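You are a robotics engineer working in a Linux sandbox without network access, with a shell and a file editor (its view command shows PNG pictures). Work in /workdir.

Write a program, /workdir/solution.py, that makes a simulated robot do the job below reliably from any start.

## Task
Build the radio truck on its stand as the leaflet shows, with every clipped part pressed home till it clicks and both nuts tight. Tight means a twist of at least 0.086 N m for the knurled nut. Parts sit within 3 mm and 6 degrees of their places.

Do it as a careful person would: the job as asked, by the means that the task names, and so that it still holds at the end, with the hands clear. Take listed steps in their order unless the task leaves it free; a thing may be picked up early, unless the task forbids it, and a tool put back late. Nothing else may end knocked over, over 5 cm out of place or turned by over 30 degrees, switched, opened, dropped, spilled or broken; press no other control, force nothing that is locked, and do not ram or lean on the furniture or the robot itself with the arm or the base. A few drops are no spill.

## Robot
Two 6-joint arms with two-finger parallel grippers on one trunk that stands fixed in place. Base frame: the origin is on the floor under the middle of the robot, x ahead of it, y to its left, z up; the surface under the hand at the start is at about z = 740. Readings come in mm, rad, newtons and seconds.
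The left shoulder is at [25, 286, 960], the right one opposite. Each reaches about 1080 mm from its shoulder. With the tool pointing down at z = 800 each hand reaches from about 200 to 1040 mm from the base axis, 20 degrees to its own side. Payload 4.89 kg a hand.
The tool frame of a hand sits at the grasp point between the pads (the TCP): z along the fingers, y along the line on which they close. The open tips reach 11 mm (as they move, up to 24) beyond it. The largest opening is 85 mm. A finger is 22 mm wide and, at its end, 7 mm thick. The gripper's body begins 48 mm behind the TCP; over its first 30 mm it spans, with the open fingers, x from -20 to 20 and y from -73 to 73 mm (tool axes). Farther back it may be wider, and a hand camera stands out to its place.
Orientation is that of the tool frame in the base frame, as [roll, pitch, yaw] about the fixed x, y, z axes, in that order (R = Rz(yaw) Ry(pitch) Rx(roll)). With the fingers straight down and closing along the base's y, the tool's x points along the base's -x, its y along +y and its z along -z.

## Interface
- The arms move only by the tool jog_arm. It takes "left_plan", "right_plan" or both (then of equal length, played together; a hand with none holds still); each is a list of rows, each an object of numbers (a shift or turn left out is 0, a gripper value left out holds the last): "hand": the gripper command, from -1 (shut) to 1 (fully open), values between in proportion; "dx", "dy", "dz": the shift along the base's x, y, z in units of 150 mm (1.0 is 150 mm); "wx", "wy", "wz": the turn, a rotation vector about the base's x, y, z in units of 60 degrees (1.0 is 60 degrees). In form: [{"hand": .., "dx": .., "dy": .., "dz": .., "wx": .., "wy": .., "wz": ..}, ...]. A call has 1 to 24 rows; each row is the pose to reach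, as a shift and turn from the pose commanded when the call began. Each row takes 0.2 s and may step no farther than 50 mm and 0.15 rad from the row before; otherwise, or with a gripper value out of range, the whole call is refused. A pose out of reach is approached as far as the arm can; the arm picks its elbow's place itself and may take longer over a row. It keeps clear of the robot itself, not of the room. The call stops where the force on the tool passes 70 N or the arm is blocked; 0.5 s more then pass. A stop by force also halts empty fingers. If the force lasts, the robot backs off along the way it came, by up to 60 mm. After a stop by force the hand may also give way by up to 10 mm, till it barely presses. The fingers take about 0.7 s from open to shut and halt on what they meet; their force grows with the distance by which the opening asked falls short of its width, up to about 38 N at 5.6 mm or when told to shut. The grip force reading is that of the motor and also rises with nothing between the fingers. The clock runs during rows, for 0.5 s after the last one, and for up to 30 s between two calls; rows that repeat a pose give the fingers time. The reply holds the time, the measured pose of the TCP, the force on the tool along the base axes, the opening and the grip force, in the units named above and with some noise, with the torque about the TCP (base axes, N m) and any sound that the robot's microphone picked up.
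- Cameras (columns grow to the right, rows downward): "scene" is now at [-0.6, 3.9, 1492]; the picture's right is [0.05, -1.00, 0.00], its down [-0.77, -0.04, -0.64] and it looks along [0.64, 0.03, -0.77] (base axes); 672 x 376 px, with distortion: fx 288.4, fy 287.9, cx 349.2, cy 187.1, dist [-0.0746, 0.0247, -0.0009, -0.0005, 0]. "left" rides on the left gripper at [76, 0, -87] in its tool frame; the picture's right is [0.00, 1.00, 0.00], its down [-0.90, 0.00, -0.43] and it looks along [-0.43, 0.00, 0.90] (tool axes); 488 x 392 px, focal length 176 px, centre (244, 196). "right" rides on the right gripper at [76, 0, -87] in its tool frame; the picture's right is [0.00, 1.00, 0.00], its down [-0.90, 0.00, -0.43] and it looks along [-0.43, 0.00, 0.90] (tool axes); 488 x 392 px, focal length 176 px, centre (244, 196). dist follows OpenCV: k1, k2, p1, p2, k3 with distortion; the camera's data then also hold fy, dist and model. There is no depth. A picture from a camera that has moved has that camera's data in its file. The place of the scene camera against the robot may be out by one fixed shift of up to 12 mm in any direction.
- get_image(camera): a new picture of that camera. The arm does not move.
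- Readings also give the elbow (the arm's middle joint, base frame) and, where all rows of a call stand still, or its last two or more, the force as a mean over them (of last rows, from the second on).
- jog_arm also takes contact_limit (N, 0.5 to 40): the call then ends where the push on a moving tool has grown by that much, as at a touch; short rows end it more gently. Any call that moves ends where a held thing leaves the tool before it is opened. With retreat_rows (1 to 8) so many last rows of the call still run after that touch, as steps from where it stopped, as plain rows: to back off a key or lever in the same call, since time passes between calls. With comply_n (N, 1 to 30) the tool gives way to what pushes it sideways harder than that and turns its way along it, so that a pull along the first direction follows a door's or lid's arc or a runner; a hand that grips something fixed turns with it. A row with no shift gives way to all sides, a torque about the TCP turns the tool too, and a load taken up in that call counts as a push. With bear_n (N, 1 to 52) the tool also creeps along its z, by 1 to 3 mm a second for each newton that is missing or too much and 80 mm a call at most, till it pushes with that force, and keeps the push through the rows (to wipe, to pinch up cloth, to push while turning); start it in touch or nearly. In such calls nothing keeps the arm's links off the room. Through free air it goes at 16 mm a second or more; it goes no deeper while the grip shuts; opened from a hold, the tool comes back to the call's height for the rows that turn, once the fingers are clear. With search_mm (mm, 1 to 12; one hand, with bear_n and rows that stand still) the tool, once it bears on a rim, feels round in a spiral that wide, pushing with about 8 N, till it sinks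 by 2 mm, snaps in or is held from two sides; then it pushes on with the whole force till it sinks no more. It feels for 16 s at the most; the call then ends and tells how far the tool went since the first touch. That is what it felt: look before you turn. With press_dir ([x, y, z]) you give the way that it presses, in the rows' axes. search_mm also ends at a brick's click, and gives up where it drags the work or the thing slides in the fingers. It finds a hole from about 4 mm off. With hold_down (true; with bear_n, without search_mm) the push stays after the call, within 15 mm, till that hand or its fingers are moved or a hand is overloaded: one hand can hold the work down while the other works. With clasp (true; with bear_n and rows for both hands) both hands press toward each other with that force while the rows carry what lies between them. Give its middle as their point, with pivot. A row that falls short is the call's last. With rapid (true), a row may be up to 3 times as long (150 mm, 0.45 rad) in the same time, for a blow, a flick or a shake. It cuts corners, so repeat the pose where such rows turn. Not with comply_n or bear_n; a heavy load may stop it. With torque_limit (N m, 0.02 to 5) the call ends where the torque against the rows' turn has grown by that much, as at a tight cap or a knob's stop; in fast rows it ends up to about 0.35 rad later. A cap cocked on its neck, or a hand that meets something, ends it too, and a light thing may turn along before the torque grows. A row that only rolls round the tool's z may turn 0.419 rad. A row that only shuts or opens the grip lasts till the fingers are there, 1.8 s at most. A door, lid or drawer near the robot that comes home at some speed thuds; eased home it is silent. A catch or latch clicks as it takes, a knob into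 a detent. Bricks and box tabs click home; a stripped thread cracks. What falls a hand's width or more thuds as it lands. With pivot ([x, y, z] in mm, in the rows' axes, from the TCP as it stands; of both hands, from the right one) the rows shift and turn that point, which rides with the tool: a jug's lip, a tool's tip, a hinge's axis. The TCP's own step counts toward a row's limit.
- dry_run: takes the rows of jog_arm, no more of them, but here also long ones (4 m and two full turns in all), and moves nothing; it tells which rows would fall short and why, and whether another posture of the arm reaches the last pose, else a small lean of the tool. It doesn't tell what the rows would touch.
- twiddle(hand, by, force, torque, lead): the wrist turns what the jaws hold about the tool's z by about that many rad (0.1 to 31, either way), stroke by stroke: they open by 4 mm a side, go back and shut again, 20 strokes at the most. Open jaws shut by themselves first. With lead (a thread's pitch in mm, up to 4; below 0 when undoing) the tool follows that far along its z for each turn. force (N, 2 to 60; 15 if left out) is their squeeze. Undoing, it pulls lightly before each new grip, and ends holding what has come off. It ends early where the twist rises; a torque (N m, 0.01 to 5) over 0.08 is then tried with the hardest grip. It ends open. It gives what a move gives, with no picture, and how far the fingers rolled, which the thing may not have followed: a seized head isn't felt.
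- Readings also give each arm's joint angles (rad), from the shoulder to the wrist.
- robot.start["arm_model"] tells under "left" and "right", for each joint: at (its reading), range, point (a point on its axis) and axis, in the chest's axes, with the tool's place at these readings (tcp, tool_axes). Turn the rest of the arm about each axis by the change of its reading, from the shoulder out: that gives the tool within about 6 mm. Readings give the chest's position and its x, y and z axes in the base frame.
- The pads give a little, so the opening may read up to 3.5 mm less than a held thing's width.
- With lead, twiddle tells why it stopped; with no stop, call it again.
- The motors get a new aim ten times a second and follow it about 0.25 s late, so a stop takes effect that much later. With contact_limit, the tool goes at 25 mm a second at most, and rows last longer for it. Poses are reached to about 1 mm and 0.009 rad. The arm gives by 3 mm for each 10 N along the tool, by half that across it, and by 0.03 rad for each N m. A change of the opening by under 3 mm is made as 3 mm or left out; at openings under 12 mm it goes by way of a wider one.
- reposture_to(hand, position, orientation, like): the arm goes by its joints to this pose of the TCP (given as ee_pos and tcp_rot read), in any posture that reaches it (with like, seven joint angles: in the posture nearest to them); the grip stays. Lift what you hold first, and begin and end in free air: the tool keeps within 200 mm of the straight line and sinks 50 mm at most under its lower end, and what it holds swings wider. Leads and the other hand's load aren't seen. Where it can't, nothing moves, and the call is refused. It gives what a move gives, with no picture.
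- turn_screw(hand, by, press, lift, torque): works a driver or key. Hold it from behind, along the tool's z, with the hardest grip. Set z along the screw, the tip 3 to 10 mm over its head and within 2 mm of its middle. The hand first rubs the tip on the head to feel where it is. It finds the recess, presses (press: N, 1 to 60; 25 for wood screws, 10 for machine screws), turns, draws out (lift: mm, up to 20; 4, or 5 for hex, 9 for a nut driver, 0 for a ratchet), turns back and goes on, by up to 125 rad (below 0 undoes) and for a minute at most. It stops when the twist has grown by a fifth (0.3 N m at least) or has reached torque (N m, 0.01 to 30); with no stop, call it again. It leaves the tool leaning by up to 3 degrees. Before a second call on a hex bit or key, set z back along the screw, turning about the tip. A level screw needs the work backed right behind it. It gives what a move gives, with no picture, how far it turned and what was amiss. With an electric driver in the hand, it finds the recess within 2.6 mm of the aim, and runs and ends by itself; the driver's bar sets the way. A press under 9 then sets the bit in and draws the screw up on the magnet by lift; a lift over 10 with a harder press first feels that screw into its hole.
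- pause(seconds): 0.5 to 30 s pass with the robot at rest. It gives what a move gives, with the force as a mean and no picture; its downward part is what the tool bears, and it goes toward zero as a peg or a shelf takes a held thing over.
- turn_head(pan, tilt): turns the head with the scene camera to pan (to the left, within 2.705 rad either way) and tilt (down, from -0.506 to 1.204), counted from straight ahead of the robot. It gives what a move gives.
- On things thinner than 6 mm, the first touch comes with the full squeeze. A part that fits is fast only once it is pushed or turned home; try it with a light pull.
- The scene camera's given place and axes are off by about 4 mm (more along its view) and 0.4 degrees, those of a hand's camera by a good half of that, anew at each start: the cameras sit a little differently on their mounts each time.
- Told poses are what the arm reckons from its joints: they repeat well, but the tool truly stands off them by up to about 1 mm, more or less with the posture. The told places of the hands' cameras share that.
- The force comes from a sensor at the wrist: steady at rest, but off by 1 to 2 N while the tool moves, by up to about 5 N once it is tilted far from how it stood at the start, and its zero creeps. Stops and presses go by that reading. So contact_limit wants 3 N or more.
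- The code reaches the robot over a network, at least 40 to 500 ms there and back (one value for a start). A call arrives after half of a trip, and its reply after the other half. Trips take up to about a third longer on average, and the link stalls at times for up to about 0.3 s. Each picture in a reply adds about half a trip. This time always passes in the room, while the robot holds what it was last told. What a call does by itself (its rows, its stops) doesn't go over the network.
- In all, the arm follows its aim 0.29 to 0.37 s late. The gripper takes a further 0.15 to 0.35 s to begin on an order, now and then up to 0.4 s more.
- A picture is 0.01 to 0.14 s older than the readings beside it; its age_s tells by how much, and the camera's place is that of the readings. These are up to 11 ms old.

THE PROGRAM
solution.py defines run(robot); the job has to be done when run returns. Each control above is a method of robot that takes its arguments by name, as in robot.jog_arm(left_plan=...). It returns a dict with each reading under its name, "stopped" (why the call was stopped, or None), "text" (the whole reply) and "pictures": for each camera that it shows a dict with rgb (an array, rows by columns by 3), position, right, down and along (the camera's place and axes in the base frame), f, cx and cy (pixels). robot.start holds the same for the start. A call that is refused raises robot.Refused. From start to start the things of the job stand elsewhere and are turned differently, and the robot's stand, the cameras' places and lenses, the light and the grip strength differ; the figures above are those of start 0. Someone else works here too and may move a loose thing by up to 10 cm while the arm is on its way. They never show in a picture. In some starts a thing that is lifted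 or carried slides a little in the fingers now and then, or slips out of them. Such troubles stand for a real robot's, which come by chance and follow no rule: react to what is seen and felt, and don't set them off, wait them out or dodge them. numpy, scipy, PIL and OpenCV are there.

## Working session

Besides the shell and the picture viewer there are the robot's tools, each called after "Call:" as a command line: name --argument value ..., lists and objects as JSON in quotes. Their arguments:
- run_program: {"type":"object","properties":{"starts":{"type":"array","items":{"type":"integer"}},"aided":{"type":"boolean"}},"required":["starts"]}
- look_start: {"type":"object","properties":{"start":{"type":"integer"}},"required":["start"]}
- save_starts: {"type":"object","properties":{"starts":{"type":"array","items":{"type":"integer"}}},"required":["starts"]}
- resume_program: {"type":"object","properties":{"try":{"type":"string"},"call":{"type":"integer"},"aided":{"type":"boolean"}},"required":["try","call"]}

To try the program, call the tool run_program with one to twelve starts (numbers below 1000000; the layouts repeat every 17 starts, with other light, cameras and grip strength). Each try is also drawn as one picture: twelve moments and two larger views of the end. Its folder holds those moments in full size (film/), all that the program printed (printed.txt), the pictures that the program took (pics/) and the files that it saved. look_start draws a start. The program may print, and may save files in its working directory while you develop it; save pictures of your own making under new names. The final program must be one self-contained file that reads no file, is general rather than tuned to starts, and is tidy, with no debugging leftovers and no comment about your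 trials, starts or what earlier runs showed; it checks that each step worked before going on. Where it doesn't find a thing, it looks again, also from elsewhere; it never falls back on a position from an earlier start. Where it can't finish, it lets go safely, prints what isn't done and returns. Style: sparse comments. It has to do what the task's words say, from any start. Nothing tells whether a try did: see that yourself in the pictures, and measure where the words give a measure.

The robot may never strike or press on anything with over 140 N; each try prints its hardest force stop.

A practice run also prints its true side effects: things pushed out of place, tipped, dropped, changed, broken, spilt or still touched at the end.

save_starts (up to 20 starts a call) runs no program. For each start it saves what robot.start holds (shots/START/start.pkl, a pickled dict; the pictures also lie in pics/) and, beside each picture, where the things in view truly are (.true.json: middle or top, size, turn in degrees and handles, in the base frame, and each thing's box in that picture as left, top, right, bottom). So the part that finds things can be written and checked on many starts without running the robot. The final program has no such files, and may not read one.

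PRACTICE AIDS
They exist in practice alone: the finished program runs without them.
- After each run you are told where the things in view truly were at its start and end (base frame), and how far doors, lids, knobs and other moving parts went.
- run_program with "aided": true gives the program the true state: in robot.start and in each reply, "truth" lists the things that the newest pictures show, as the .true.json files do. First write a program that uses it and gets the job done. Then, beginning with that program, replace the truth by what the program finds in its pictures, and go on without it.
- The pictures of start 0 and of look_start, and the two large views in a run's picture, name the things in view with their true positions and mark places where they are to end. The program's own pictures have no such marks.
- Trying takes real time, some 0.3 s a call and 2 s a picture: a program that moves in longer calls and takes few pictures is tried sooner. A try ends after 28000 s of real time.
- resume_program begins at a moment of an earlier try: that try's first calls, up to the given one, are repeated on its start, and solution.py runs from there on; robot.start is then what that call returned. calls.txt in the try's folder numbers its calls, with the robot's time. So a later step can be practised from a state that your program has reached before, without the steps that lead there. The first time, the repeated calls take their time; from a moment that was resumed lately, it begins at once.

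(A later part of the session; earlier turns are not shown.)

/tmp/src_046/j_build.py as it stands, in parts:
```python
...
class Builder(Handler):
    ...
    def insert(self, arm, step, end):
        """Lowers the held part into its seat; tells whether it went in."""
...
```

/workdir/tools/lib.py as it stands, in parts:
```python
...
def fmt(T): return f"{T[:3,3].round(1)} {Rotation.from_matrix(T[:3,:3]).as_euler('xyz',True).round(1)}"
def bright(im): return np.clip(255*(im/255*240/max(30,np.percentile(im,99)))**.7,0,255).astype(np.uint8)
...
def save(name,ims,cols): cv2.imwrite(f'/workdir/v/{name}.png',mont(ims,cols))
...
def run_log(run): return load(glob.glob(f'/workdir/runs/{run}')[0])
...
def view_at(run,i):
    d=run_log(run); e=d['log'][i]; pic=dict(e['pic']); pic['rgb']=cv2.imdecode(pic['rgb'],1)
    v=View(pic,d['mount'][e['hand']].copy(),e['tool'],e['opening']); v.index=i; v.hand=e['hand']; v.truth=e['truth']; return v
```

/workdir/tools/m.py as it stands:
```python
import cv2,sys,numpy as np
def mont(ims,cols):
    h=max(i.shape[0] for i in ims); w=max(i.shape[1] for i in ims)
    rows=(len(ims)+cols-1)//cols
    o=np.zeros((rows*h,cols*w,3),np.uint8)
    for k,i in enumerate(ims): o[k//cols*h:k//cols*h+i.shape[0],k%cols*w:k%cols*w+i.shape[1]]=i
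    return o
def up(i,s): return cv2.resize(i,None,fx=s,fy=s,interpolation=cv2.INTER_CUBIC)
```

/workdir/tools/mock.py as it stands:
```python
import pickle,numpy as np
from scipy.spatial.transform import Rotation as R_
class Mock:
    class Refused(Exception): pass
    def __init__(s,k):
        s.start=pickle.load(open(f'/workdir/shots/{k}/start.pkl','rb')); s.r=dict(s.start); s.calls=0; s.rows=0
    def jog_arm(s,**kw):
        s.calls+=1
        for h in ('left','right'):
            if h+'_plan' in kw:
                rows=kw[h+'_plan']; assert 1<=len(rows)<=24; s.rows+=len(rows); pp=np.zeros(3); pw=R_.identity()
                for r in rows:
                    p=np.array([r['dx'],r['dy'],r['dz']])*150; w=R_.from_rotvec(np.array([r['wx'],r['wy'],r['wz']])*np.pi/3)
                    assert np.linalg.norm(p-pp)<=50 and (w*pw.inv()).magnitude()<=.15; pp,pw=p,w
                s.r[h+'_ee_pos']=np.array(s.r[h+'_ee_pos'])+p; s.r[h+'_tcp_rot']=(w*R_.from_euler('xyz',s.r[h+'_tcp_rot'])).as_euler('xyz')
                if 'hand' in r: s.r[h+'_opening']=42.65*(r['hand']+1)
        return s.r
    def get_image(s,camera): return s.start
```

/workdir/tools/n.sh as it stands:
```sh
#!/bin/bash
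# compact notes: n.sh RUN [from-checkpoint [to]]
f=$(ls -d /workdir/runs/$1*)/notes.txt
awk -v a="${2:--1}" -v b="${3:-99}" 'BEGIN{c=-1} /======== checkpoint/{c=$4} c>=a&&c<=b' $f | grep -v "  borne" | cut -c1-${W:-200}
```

```bash
cd /workdir; sed -n 1088,1122p runs/047_start222/calls.txt | tr '\n' ';'; echo; ls runs/047_start222/film runs/047_start222/pics | head -20; tools/py - <<'E'
import sys; sys.path.insert(0,'tools')
from lib import *
run='047_start222'; d=run_log(run); ims=[]
for i in (198,199,200,201,202,203,204,211,212):
    e=d['log'][i]; print(i,e['hand'],e['call'],fmt(e['tool']),e['opening'],[ (a['opening'],a['tool'][:3,3].round()) for a in e['state']['arms']])
    im=bright(view_at(run,i).rgb[...,::-1]); cv2.putText(im,str(i),(4,16),0,.6,(0,0,255),2); ims.append(im)
save('a',ims,3)
E
```

```text
1088 2225.3 s jog_arm;1089 2227.6 s jog_arm;1090 2229.0 s jog_arm;1091 2230.5 s jog_arm;1092 2230.8 s dry_run;1093 2235.9 s jog_arm;1094 2237.2 s jog_arm;1095 2242.3 s jog_arm;1096 2244.2 s jog_arm;1097 2244.5 s dry_run;1098 2244.7 s dry_run;1099 2244.9 s dry_run;1100 2245.1 s dry_run;1101 2245.2 s dry_run;1102 2245.4 s dry_run;1103 2245.6 s dry_run;1104 2245.8 s dry_run;1105 2246.0 s dry_run;1106 2246.2 s dry_run;1107 2246.4 s dry_run;1108 2246.7 s dry_run;1109 2247.8 s jog_arm;1110 2249.3 s jog_arm;1111 2250.4 s jog_arm;1112 2252.8 s jog_arm;1113 2252.9 s dry_run;1114 2256.8 s jog_arm;1115 2258.5 s jog_arm;1116 2258.7 s dry_run;1117 2263.4 s jog_arm;1118 2263.5 s get_image;1119 2263.7 s dry_run;1120 2266.5 s jog_arm;1121 2266.6 s get_image;1122 2266.8 s dry_run;
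runs/047_start222/film:
00_0s.png
01_73s.png
02_170s.png
03_302s.png
04_470s.png
05_728s.png
06_1055s.png
07_1329s.png
08_1654s.png
09_2147s.png
10_2648s.png
11_3230s.png

runs/047_start222/pics:
000_left.json
000_left.png
000_right.json
000_right.png
000_scene.json
198 left 1087 [ 635.3 -257.5  835.5] [179.9 -15.  -29.7] 22.9 [(22.9, array([ 635., -258.,  836.])), (84.7, array([ 340., -399., 1270.]))]
199 right 1118 [652.5 -26.5 905.2] [-179.8   19.9  -39.7] 85.1 [(84.7, array([ 340.,  400., 1269.])), (85.1, array([652., -26., 905.]))]
200 right 1121 [629.6 -56.5 905.5] [179.9  27.7 -95. ] 85.1 [(84.7, array([ 340.,  400., 1269.])), (85.1, array([630., -56., 906.]))]
201 right 1124 [638.6  -7.2 954.4] [ 179.9   -0.3 -149.9] 85.1 [(84.7, array([ 340.,  400., 1269.])), (85.1, array([639.,  -7., 954.]))]
202 right 1127 [622.1  -8.4 901.4] [180.   15.  170.1] 85.1 [(84.7, array([ 340.,  400., 1269.])), (85.1, array([622.,  -8., 901.]))]
203 right 1130 [615.3  90.9 965.3] [-179.9   27.8  100.1] 85.1 [(84.7, array([ 340.,  400., 1269.])), (85.1, array([615.,  91., 965.]))]
204 right 1133 [628.7 -14.4 954.2] [-179.8    0.    45.3] 85.1 [(84.7, array([ 340.,  400., 1269.])), (85.1, array([629., -14., 954.]))]
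211 right 1154 [ 867.8 -117.2  939.4] [-179.2   -0.4  164.4] 85.1 [(84.7, array([ 340.,  400., 1269.])), (85.1, array([ 868., -117.,  939.]))]
212 right 1157 [ 837.8 -255.   945.7] [-170.    0. -180.] 85.1 [(84.7, array([ 340.,  400., 1269.])), (85.1, array([ 838., -255.,  946.]))]
```

View /workdir/v/a.png

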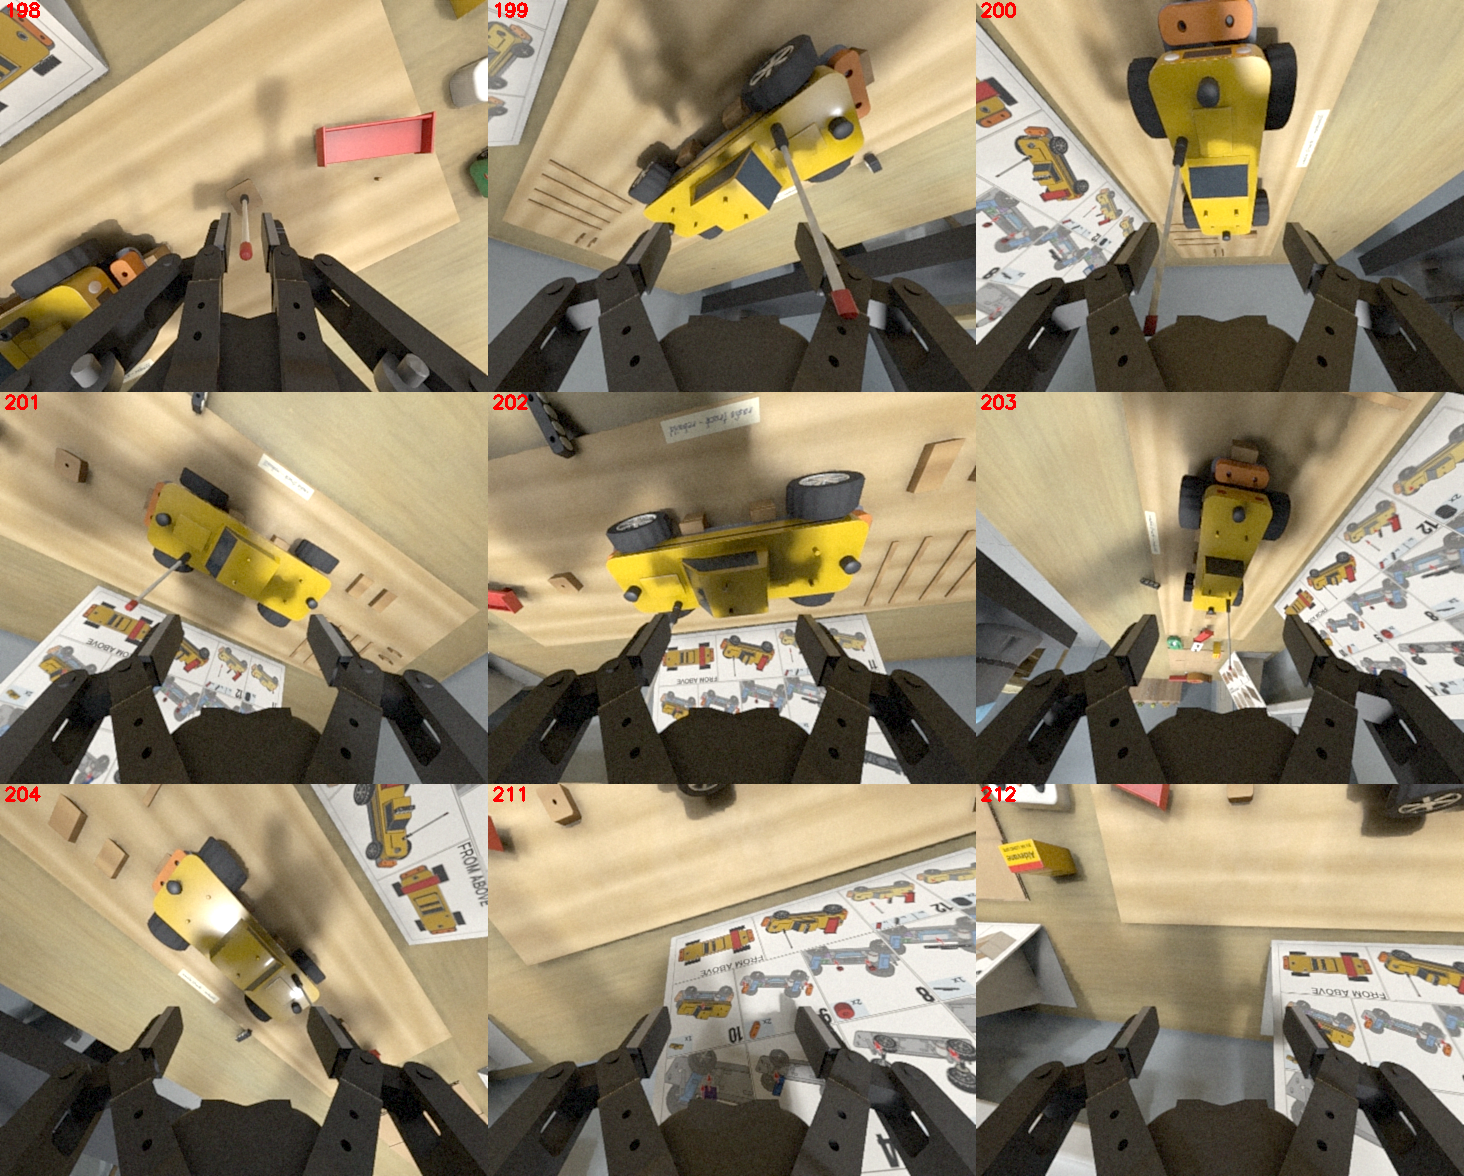

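```bash
cd /workdir; wc -l src/*.py; W=220 tools/n.sh 047_start212 11 | head -120
```

```text
   213 src/a_geometry.py
   138 src/b1_models.py
    29 src/b2_gripper.py
    36 src/b3_bench.py
    81 src/b4_parts.py
   286 src/c_vision.py
   167 src/d_arm.py
   184 src/e_scene.py
   159 src/g_find.py
   216 src/h_grasp.py
   185 src/i_look.py
   393 src/j_build.py
    12 src/z_run.py
  2099 total
[1089] ======== checkpoint 11 bumper cpu 260
[1099] examine bumper [228, 229, 230] [325.1 -173. -8.7] [-3.2 42.8 37.8] s0.32 m-0.94 moved 15.8
[1118] followed truck [0. 0.6 -0.7 0. 0. 0.1] 0.45
[1191] standing aerial 0.52
[1191] SURVEY 231 260 [('aerial', [255, 17, 36]), ('body', [398, 151, 4]), ('spoiler', [314, -158, -11]), ('bumper', [170, 98, -18]), ('bumper', [300, -147, -14]), ('lamp bar', [387, -12, -20]), ('stopper', [-148, 163, -
[1203] examine bumper [261, 262, 263] [303.6 -147.7 -11.8] [-0.4 39.5 -139.5] s0.42 m-1.08 moved 3.9
[1222] followed truck [-0. 0.1 -0.4 0. -0. -0. ] 0.45
[1327] standing aerial 0.48
[1327] SURVEY 264 304 [('aerial', [255, 17, 36]), ('body', [399, 152, 4]), ('spoiler', [315, -158, -12]), ('bumper', [170, 97, -18]), ('bumper', [323, -158, -31]), ('lamp bar', [386, -12, -20]), ('stopper', [-148, 162, -
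[1338] examine bumper [305, 306, 307] [311.8 -157.1 -32.1] [100.4 90. -39.8] s0.38 m-0.92 moved 11.5
[1357] followed truck [-0.2 -0.1 -0.2 0. -0. 0. ] 0.45
[1454] standing aerial 0.51
[1454] SURVEY 308 347 [('aerial', [255, 17, 36]), ('body', [401, 153, 5]), ('spoiler', [314, -156, -10]), ('bumper', [170, 97, -18]), ('bumper', [300, -148, -24]), ('lamp bar', [387, -12, -20]), ('stopper', [-147, 162, -
[1465] examine bumper [348, 349, 350] [299.7 -146.7 -19.9] [50.3 86.2 97.6] s0.34 m-1.04 moved 4.4
[1484] followed truck [0.2 0.1 -0.2 0. 0. 0. ] 0.45
[1584] standing aerial 0.53
[1584] SURVEY 351 390 [('aerial', [255, 17, 36]), ('body', [400, 153, 4]), ('spoiler', [314, -157, -11]), ('bumper', [169, 97, -18]), ('bumper', [303, -142, -13]), ('lamp bar', [386, -12, -20]), ('stopper', [202, 51, -20
[1595] examine bumper [391, 392, 393] [169.7 97.2 -20.2] [-0.2 -2.7 84.4] s0.66 m0.82 moved 2.4
[1595] -- mount bumper right [0. 0. 16.5] [180. 0. 180.] 58 2.1
[1599] hover 394 [-0.1 0.5 -0. 0. 0. -0.4] s0.75 l74 [0.9 0.1]
[1602] gripped 58.0 58 [-0.4 -0. -1.2] [-1. 1.4 0.4]
[1606] held 395 bumper [-0.6 0. 1.5 -0.1 2.8 0.1] s0.57 l100 [0.4 0. ] first 0.00
[1606] truck [0.4 -0.5 0.3 0. 0. 0.3] s0.41 l844
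[1608] touch [0.3 0.1 8.3] [-0.8 0.7 5.8]
[1609] > jog_arm {'bear_n': 8, 'search_mm': 3} stopped in row 5 (right hand): it sank and bears again, or is held from two sides | the right tool went since the first touch: [0.0, 0.6, -8.7]
[1609] SEARCHED [0.3 0.8 -0.4] [-1. 1. 0.8]
[1610] borne 11 [-128.3 0.4 24.1] [-178.7 2.8 -0.2] [-3. -0.6 11.6]
[1611] borne 14 [-128.4 0.5 24. ] [-178.7 2.8 -0.2] [-3.5 -1.3 13.3]
[1612] > jog_arm {'bear_n': 17}  | heard: snap
[1612] borne 17 [-128.6 0.7 23.1] [-179.2 2.8 -0.3] [-3.4 -1.2 17. ]
[1615] ======== checkpoint 12 bumper cpu 318
[1626] examine bumper [396, 397, 398] [304.1 -145.2 -12.1] [-31.1 -75.2 78.2] s0.22 m-1.08 moved 3.4
[1645] followed truck [-0.3 0.1 -0.3 0. -0. -0.3] 0.45
[1720] standing aerial 0.52
[1720] SURVEY 399 428 [('aerial', [255, 17, 36]), ('body', [398, 151, 4]), ('spoiler', [318, -157, -9]), ('bumper', [322, -169, -32]), ('lamp bar', [387, -13, -20]), ('stopper', [-148, 162, -20]), ('stopper', [201, 49, -
[1731] examine bumper [429, 430, 431] [317.7 -161.2 -36.2] [-52.9 83.2 -15.9] s0.41 m-0.94 moved 10.1
[1750] followed truck [-0.1 0.1 -0.1 0. 0. -0.1] 0.45
[1852] standing aerial 0.53
[1852] SURVEY 432 472 [('aerial', [255, 17, 36]), ('body', [399, 152, 4]), ('spoiler', [314, -157, -12]), ('bumper', [323, -166, -22]), ('lamp bar', [386, -11, -19]), ('stopper', [-147, 162, -19]), ('stopper', [202, 50, 
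[1863] examine bumper [473, 474, 475] [321.3 -170.2 -18.2] [-19.5 9.7 -132.6] s0.22 m-1.04 moved 5.8
[1882] followed truck [-0.1 -0. -0. 0. 0. -0. ] 0.44
[1986] standing aerial 0.63
[1986] SURVEY 476 516 [('aerial', [255, 17, 36]), ('body', [398, 151, 4]), ('spoiler', [314, -157, -10]), ('bumper', [323, -167, -16]), ('lamp bar', [386, -12, -20]), ('stopper', [-148, 162, -20]), ('stopper', [202, 51, 
[1997] examine bumper [517, 518, 519] [322.1 -172.5 -17.8] [31.5 -8.1 33.8] s0.18 m-0.95 moved 5.5
[2016] followed truck [0.1 -0.1 -0.1 0. 0. -0. ] 0.44
[2122] standing aerial 0.5
[2122] SURVEY 520 560 [('aerial', [255, 17, 36]), ('body', [399, 152, 4]), ('spoiler', [314, -158, -11]), ('bumper', [306, -152, -18]), ('lamp bar', [385, -11, -20]), ('stopper', [-148, 162, -19]), ('stopper', [202, 51, 
[2133] examine bumper [561, 562, 563] [300.7 -148.8 -14.6] [-0.3 -59.9 41.3] s0.39 m-1.12 moved 7.3
[2152] followed truck [-0.1 -0. -0. 0. 0. -0. ] 0.44
[2250] standing aerial 0.54
[2250] SURVEY 564 603 [('aerial', [255, 17, 36]), ('body', [399, 151, 4]), ('spoiler', [313, -159, -14]), ('bumper', [305, -145, -18]), ('lamp bar', [387, -13, -20]), ('stopper', [-148, 162, -20]), ('stopper', [201, 50, 
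[2261] examine bumper [604, 605, 606] [304.6 -145. -13.5] [0.1 -17. 22.7] s0.20 m-0.97 moved 4.0
[2261] !! END Traceback (most recent call last): File "solution.py", line 2145, in go try: k.build() ~~~~~~~^^ File "solution.py", line 2074, in build self.fit(step) ~~~~~~~~^^^^^^ File "solution.py", line 2039, in fit s
[2264] DONE ['bumper', 'body', 'stopper', 'stopper', 'aerial', 'lamp bar', 'spoiler'] cpu 378
```

```bash
cd /workdir; cat src/j_build.py
```

```text
# ---------------------------------------------------------------- handling

SLIDES = [np.array([x, 0, z, 0, pitch, 0]) for x in (0, -4, 4) for z in (0, -4, 4, 8) for pitch in (0, -0.2, 0.2)]


class HeldFast(Trouble):
    """The given part does not come off the truck."""


def sag(thing):
    """How far a part can slide down and still hang in the fingers, beyond what the usual margins allow for."""
    return 100 * (thing.kind == 'aerial')


def under_fingers(tool, opening):
    """What the fingertips have met, as an obstacle."""
    tip = finger_tip(opening)
    return Solid([box(11, sided((opening / 2, opening / 2 + 7), side), (tip, tip + 3), ANY) for side in BOTH]), tool


class Handler(Looker):
    def pick(self, thing, plan):
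        scene, arm, grasp = self.scene, plan.arm, plan.grasp
        tool = plan.start @ grasp.tool
        self.travel(arm, tool @ shift(z=-40), plan.opening)
        view = arm.look()
        fit = refine(thing.solid, thing.place, [view], (1.5, 1.5, 0.4, 0.005, 0.005, 0.02), (4, 3, 2, 2, 1.5), scene.round_about(thing))
        note('hover', view.index, difference(fit.place, thing.place) * [1, 1, 1, 57, 57, 57], f's{fit.support:.2f} l{fit.length:.0f}', np.round(agreement(thing.solid, fit.place, [view]), 2))
        thing.examined = False
        if fit.length > 12 and (fit.support < 0.35 - 0.05 * thing.misses or distance(fit.place, thing.place) > 3):
            thing.misses += 1
            raise Trouble(f'the {thing.kind} has been moved')
        tool = pose(fit.place[:3, 3] - thing.place[:3, 3]) @ tool
        arm.settle(tool @ shift(z=-36))
        unloaded = arm.force[2]
        arm.move(tool, rest=1, contact_limit=6)
        if distance(arm.tool, tool) > 3:
            thing.bumps.append(under_fingers(arm.tool, plan.opening))
            arm.move(arm.aim @ shift(z=-30))
            raise Trouble(f'the fingers met something on the way to the {thing.kind}')
        short = apply(inverse(arm.tool), tool[:3, 3]) * (1, 0, 1)
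        arm.grip(0)
        note('gripped', arm.opening, grasp.width, short, arm.force)
        if not -min(4.5, 0.3 * grasp.width) < arm.opening - grasp.width < 2.5:
            thing.bumps.append(under_fingers(arm.tool @ shift(z=-2), plan.opening))
            self.release(arm, plan.opening)
            raise Trouble(f'the fingers did not close on the {thing.kind}')
        if scene.on_truck(thing) and (arm.move(shift(z=6) @ tool, rest=5, contact_limit=7) or arm.force[2] < unloaded - 2.4):
            note('fast', unloaded, arm.force)
            arm.move(tool, contact_limit=7)
            self.release(arm, plan.opening)
            raise HeldFast(thing)
        arm.load, thing.bumps = Load(thing, pose(short) @ inverse(grasp.tool), grasp.width), []
        scene.loose.remove(thing)
        arm.rise(25 + sag(thing))

    def release(self, arm, opening=None):
        load, arm.load = arm.load, None
        arm.grip(opening or loosened(load.width))
        arm.rise(45, way_out(arm.aim))

    def carry(self, arm, goal):
        """Brings the held part to a pose, high enough that it clears everything even if it slides down."""
        tool, height = goal @ inverse(arm.load.held), sag(arm.load.thing)
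        self.travel(arm, shift(z=height) @ tool)
        if height and arm.move(tool, rest=2, contact_limit=4):
            raise Trouble('the load has met something')

    def sight_load(self, arm, view):
        """Finds where the held part now sits between the pads; it slides downward more readily than aside."""
        thing, held, _ = arm.load

        def merit(fit):
            moved = difference(fit.place, view.tool @ held)
            return fit.support + 0.3 * np.subtract(*agreement(thing.solid, fit.place, [view])) - 0.015 * np.linalg.norm(moved * (3, 3, 1, 20, 20, 20))

        fits = [refine(thing.solid, view.tool @ nudged(held, slide), [view], (1.5, 0.3, 1.5, 0.02, 0.04, 0.02), (4, 3, 2, 2, 1.5), frame=view.tool[:3, :3])
                for slide in SLIDES]
        best = max(fits, key=lambda fit: merit(fit) + (0.05 + 4 / fit.length) * (fit is fits[0]))
        note('held', view.index, thing.kind, difference(inverse(view.tool) @ best.place, held) * [1, 1, 1, 57, 57, 57], f's{best.support:.2f} l{best.length:.0f}', np.round(agreement(thing.solid, best.place, [view]), 2), 'first' if best is fits[0] else 'SLID', f'{max(map(merit, fits)) - merit(fits[0]):.2f}')
        arm.load = arm.load._replace(held=inverse(view.tool) @ best.place)

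    def put_down(self, arm, end):
        thing = arm.load.thing
        self.carry(arm, shift(z=25) @ end)
        self.sight_load(arm, arm.look())
        goal = end @ inverse(arm.load.held)
        arm.settle(shift(z=20) @ goal)
        arm.move(shift(z=-0.5) @ goal, contact_limit=4)
        note('put', fmt(inverse(self.scene.room) @ end), difference(arm.tool, goal)[:3], arm.force)
        self.release(arm)
        thing.place, thing.moves = end, thing.moves + 1
        self.scene.loose.append(thing)

    def let_down(self, arm, thing):
        """Lowers a part that hangs from the fingers in an unknown way till it touches open ground."""
        scene = self.scene
        arm.move(at_height(arm.aim, scene.table + 250))
        for ends in free_spots(scene, thing, KINDS[thing.kind].ups[0]):
            tool = pose(apply(ends[0], thing.solid.middle) + 25 * EZ, swing(arm.aim[:3, 2], -EZ) @ arm.aim[:3, :3])
            if self.can_stand(arm, tool):
                self.go(arm, at_height(tool, scene.table + 250))
                arm.move(tool, contact_limit=3)
                return self.release(arm, loosened(arm.opening, 25))

    def lay_open(self, thing):
        """Lays a thing in the open and more nearly upright; if it is hemmed in, one of its neighbours instead."""
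        scene = self.scene
        spaces = {other: gap(thing.solid, thing.place, other.solid, other.place, 70) for other in scene.loose if other is not thing and other.kind != 'aerial'}
        for one in [thing] + sorted((other for other in spaces if spaces[other] < 70), key=spaces.get):
            if not self.examine(one):
                return self.survey()
            if plan := plan_put_down(self.arms, scene, one):
                note('-- lay open', one.kind, plan.arm.name, fmt(plan.grasp.tool), plan.grasp.width, round(plan.cost, 1))
                self.pick(one, plan)
                return self.put_down(plan.arm, plan.end)
            one.bumps = []
        thing.examined = False
        raise Trouble(f'there is no room to take the {thing.kind}')

    def free_hands(self):
        """Lifts the hands clear and lays down what they hold."""
        scene = self.scene
        scene.busy_hand = []
        for arm in sorted(self.arms, key=lambda arm: bool(arm.load or arm.lost)):
            if arm.aim[2, 3] < scene.table + 150:
                arm.rise(35)
            if arm.load and (end := resting_place(arm, scene)) is not None:
                self.put_down(arm, end)
            if thing := arm.lost or (arm.load and arm.load.thing):
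                scene.fallen.add(thing.kind)
                scene.stale = True
                arm.grip(0)
                if arm.opening > 1.5:
                    self.let_down(arm, thing)
                arm.lost = arm.load = None


# ---------------------------------------------------------------- building

# A nut runs down so many mm in so many rad; it is turned in strokes (rad) up to a twist (N m) well above what counts as tight.
THREAD, NUT_TURN, STROKE, TIGHT = 4.4, 38, 2.6, 0.125


class Builder(Handler):
    def sight_truck(self, view, screens=()):
        scene = self.scene
        fit = refine(scene.assembly(), scene.truck, [view], (2, 2, 0.3, 0.001, 0.001, 0.02), (5, 3, 2, 2, 1.5), screens)
        note('truck', difference(fit.place, scene.truck) * [1, 1, 1, 57, 57, 57], f's{fit.support:.2f} l{fit.length:.0f}')
        if fit.support < 0.25:
            scene.stale = True
            raise Trouble('the truck is not where it was')
        if fit.support > 0.35:
            scene.truck = fit.place

    def push(self, arm, forces):
        """Presses ever harder till a clip snaps; tells whether one did."""
        for force in forces:
            if 'snap' not in self.sounds:
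                arm.bear(force)
                note('  borne', force, fmt(inverse(self.scene.truck) @ arm.tool), arm.force)
        arm.bear(2)
        return 'snap' in self.sounds

    def insert(self, arm, step, end):
        """Lowers the held part into its seat; tells whether it went in."""
        goal = self.scene.truck @ end @ inverse(arm.load.held)
        arm.settle(shift(z=step.entry + 2) @ goal)
        arm.bear(6, rest=6 + step.entry // 3)
        note('touch', difference(arm.tool, goal)[:3], arm.force)
        if arm.tool[2, 3] - goal[2, 3] > step.catch and 'snap' not in self.sounds:
            arm.bear(8, search_mm=3)
            note('SEARCHED', difference(arm.tool, goal)[:3], arm.force)
        entered = arm.tool[2, 3] - goal[2, 3] <= step.catch
        return self.push(arm, range(11, step.force + 1, 3) if entered else ()) or entered

    def press_home(self, thing):
        """Presses a fitted part from above with the shut fingertips; tells whether it snapped in."""
        scene = self.scene
        place = scene.truck @ thing.place
        summit = apply(place, EZ * (200 - thing.solid.cast(200 * EZ, -EZ[None])[0][0]))
        stances = [(arm, upright(summit + (finger_tip(0) + 2) * EZ, yaw)) for arm in self.arms for yaw in range(0, 360, 30)]
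        costs = [stance_cost(arm, tool, 0, 0, scene, scene.obstacles(), EZ) + distance(arm.aim, tool) / 100 for arm, tool in stances]
        if thing.kind == 'aerial' or not np.isfinite(min(costs)):
            return False
        arm, tool = stances[np.argmin(costs)]
        self.travel(arm, shift(z=35) @ tool, 0)
        arm.settle(shift(z=10) @ tool)
        arm.move(shift(z=-8) @ tool, contact_limit=4)
        note('fingertips', difference(arm.tool, tool)[:3] + (0, 0, 2), arm.force)
        snapped = self.push(arm, range(12, 41, 4))
        arm.rise(40)
        return snapped

    def tighten(self, nut):
        """Runs a nut down its stud till the twist rises as soon as it is turned; tells whether it is tight.

        The open fingers would brush the nut's neighbours, so they take it by its upper end and go back above them, stroke by stroke.
        """
        scene = self.scene
        centre = apply(scene.truck, nut.place[:3, 3])
        others = [(solid, place) for solid, place in scene.obstacles() if np.linalg.norm(place[:3, 3] - centre) > 1]
        arm = min(self.arms, key=lambda arm: np.linalg.norm(arm.aim[:3, 3] - centre))
        tools = [upright(centre + (finger_tip(15.6) + 1.7) * EZ, yaw) for yaw in range(0, 360, 10)]
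        tools = [tool for tool in tools if (joints := arm.solve(tool)) is not None and abs(joints[5] + STROKE / 2) < 1.5]
        if not tools:
            raise Trouble('the nut is out of reach')
        tool = max(tools, key=lambda tool: min(clearance(gripper(25), tool @ turn(EZ, yaw), others) for yaw in (0, np.degrees(STROKE))))
        self.travel(arm, shift(z=35) @ tool, 24)
        rolled = 0.0
        for _ in range(round(2 * NUT_TURN / STROKE)):
            arm.move(shift(z=7) @ tool, 24)
            arm.move(shift(z=2.5 * max(0, 1 - rolled / NUT_TURN)) @ tool, rest=1, contact_limit=5)
            stroke = abs(arm.ask('twiddle', hand=arm.name, by=STROKE, force=15, torque=TIGHT, lead=0.05)['fingers rolled'])
            note('twiddled', stroke, fmt(inverse(scene.truck) @ arm.tool), arm.opening, arm.force) if stroke < 2.5 or abs(arm.opening - 24.7) > 1.5 else 0
            tight, rolled, arm.aim = 'torque' in (arm.stopped or '') and stroke < 0.3, rolled + stroke, arm.tool
            missed = arm.opening < 8
            if arm.opening < 20:
                arm.grip(24)
            arm.move(shift(z=7) @ arm.aim)
            if tight or missed:
                break
        note('rolled', round(rolled, 1))
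        arm.rise(35)
        if tight and rolled < 0.7 * NUT_TURN and not self.is_seated(nut):
            raise Stuck('a nut jams on its stud')
        return tight

    def hold_down(self, arm):
        """The other hand bears on the body, opposite the aerial's socket, so that it cannot rock and lever off its stoppers."""
        scene, helper = self.scene, self.other(arm)
        point = apply(scene.truck, np.array([-55, -28, DECK + 6]))
        scene.busy_hand = [(gripper(13), arm.aim), (arm.load.thing.solid, arm.aim @ arm.load.held)]
        lean = pose(point) @ turn(scene.truck[:3, 1], -20 * np.sign(scene.truck[:3, 0] @ (arm.tool[:3, 3] - point)))
        tools = [lean @ upright(finger_tip(0) * EZ, yaw) for yaw in range(0, 360, 30)]
        tool = min(tools, key=lambda tool: stance_cost(helper, tool, 0, 0, scene, scene.obstacles(), EZ))
        self.go(helper, shift(z=15) @ tool, 0, 1)
        scene.busy_hand = []
        helper.move(shift(z=-12) @ tool, contact_limit=3)
        helper.bear(7, hold_down=True)
        note('holding', fmt(inverse(scene.truck) @ helper.tool), helper.force)

    def mount(self, step, thing, plan):
        """Takes a part, sets it into its seat and lets it go."""
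        scene, arm = self.scene, plan.arm
        seat = inverse(scene.truck) @ plan.end
        end = shift(z=THREAD * (step.kind == 'nut')) @ seat
        note('-- mount', step.kind, arm.name, fmt(plan.grasp.tool), plan.grasp.width, round(plan.cost, 1))
        hides_truck = step.kind == 'body'
        if hides_truck:
            self.sight_truck(self.look_from(arm, shift(z=step.entry + 10) @ plan.end @ plan.grasp.tool))
        self.pick(thing, plan)
        self.carry(arm, scene.truck @ shift(z=step.entry + 10) @ end)
        if step.kind == 'aerial':
            self.hold_down(arm)
        self.sounds.discard('snap')
        for attempt in range(3):
            view = arm.look()
            self.sight_load(arm, view)
            if attempt or not hides_truck:
                self.sight_truck(view, [(thing.solid, view.tool @ arm.load.held)])
            if self.insert(arm, step, end):
                break
            arm.move(scene.truck @ shift(z=step.entry + 10) @ end @ inverse(arm.load.held), rest=2)
        else:
            raise Trouble(f'the {step.kind} does not go into its seat')
        self.release(arm)
        thing.place = seat
        scene.fitted[step] = thing
        if step.kind == 'aerial':
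            self.other(arm).rise(40)

    def is_seated(self, thing):
        """Whether a fitted part is seen in its place: from where the hand is, or else from all round."""
        scene = self.scene
        place = scene.truck @ thing.place
        screens = [(solid, other) for solid, other in scene.built() if not np.allclose(other, place)]
        views = [min(self.arms, key=lambda arm: distance(arm.aim, place)).look()]
        for again in (False, True):
            views = again and self.close_views(Thing(thing.kind, place)) or views
            fit = refine(thing.solid, place, views, (3, 3, 3 if again else 1, 0.05, 0.05, 0.05), screens=screens)
            error = difference(fit.place, place)
            note('seated', thing.kind, views[0].index, error * [1, 1, 1, 57, 57, 57], f's{fit.support:.2f} l{fit.length:.0f}', self.sounds)
            if fit.length > 15 and fit.support > 0.45 - 0.1 * again and np.linalg.norm(error[:3]) < 2.8 and np.linalg.norm(error[3:]) < 0.09:
                return True
        return False

    def secure(self, step, trust_touch):
        """Presses or screws a seated part home; tells whether it is as it should be."""
        thing = self.scene.fitted[step]
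        if step.force:
            return 'snap' in self.sounds or self.press_home(thing)
        return self.tighten(thing) if step.kind == 'nut' else trust_touch or self.is_seated(thing)

    def take_off(self, step):
        """Lays a part that did not go home down again. One that looks the same upside down is tried the other way up."""
        scene = self.scene
        thing = scene.fitted.pop(step)
        note('!! TAKE OFF', thing.kind)
        thing.place, thing.examined = scene.truck @ thing.place, thing.kind == 'nut'
        if thing.kind in ('bumper', 'lamp bar'):
            thing.place, thing.turns = thing.place @ turn(EX, 180), thing.turns[thing.turns[:, 2, 2] > 0]
        scene.loose.append(thing)
        scene.fallen.add(thing.kind)
        self.lay_open(thing)

    def bring(self, step):
        """Mounts a step's part, or does the next thing that makes this possible."""
        scene = self.scene
        if scene.stale:
            self.survey()
        if cluttering := in_the_way(step, scene):
            return self.lay_open(cluttering[0])
        thing = self.locate(step.kind)
        if plan := plan_move(self.arms, scene, thing, seatings(step, scene), SEAT_ASLANT if step.kind == 'aerial' else SEAT):
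            return self.mount(step, thing, plan)
        self.lay_open(thing)

    def mend(self):
        """After a clip has popped: the clipped parts within reach are pressed again, or fitted anew if they have left their places."""
        scene = self.scene
        level = DECK - 5 if any(step.kind == 'body' for step in scene.fitted) else 0
        for step, thing in list(scene.fitted.items()):
            if step.force and step.seat[2, 3] > level and step.kind != 'motor':
                self.sounds.discard('snap')
                if self.is_seated(thing):
                    self.press_home(thing)
                else:
                    del scene.fitted[step]
                    scene.fallen.add(step.kind)
                    scene.stale = True

    def fit(self, step):
        scene, troubled, removals = self.scene, False, 0
        for attempt in range(24):
            for arm in self.arms if attempt % 6 == 0 else ():
                arm.balked = []
            try:
                if troubled:
                    self.free_hands()
                troubled = False
                if step not in scene.fitted:
                    self.bring(step)
                elif self.secure(step, removals > 1):
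                    return
                else:
                    removals += 1
                    self.take_off(step)
            except HeldFast as fast:
                thing = fast.args[0]
                if thing.kind == step.kind and distance(thing.place, scene.truck @ step.seat) < 5:
                    scene.loose.remove(thing)
                    scene.fitted[step] = Thing(step.kind, step.seat)
                    self.sounds.add('snap')
            except Trouble as trouble:
                note('!! TROUBLE', trouble)
                troubled = True
        scene.fitted.pop(step, None)
        raise Stuck(f'the {step.kind} could not be fitted')

    def get_bearings(self):
        for _ in range(4):
            if not self.surveys:
                with contextlib.suppress(Trouble):
                    self.scene = Scene(self.find_truck())
                    self.survey()
        if not self.surveys:
            raise Stuck('the truck and its parts could not be surveyed')

    def undone(self):
        return [step for step in STEPS if not self.scene or step not in self.scene.fitted]

    def build(self):
        self.get_bearings()
        for _ in range(len(STEPS) + 6):
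            for step in self.undone()[:1]:
                checkpoint(self, STEPS.index(step))
                self.fit(step)
                if 'pop' in self.sounds:
                    self.sounds.discard('pop')
                    with contextlib.suppress(Trouble):
                        self.mend()

    def withdraw(self):
        """Lays down what the hands still hold and takes them well away from the truck."""
        for _ in range(3 * bool(self.scene)):
            with contextlib.suppress(Trouble):
                self.free_hands()
                for arm in self.arms:
                    self.park(arm)
                return
```

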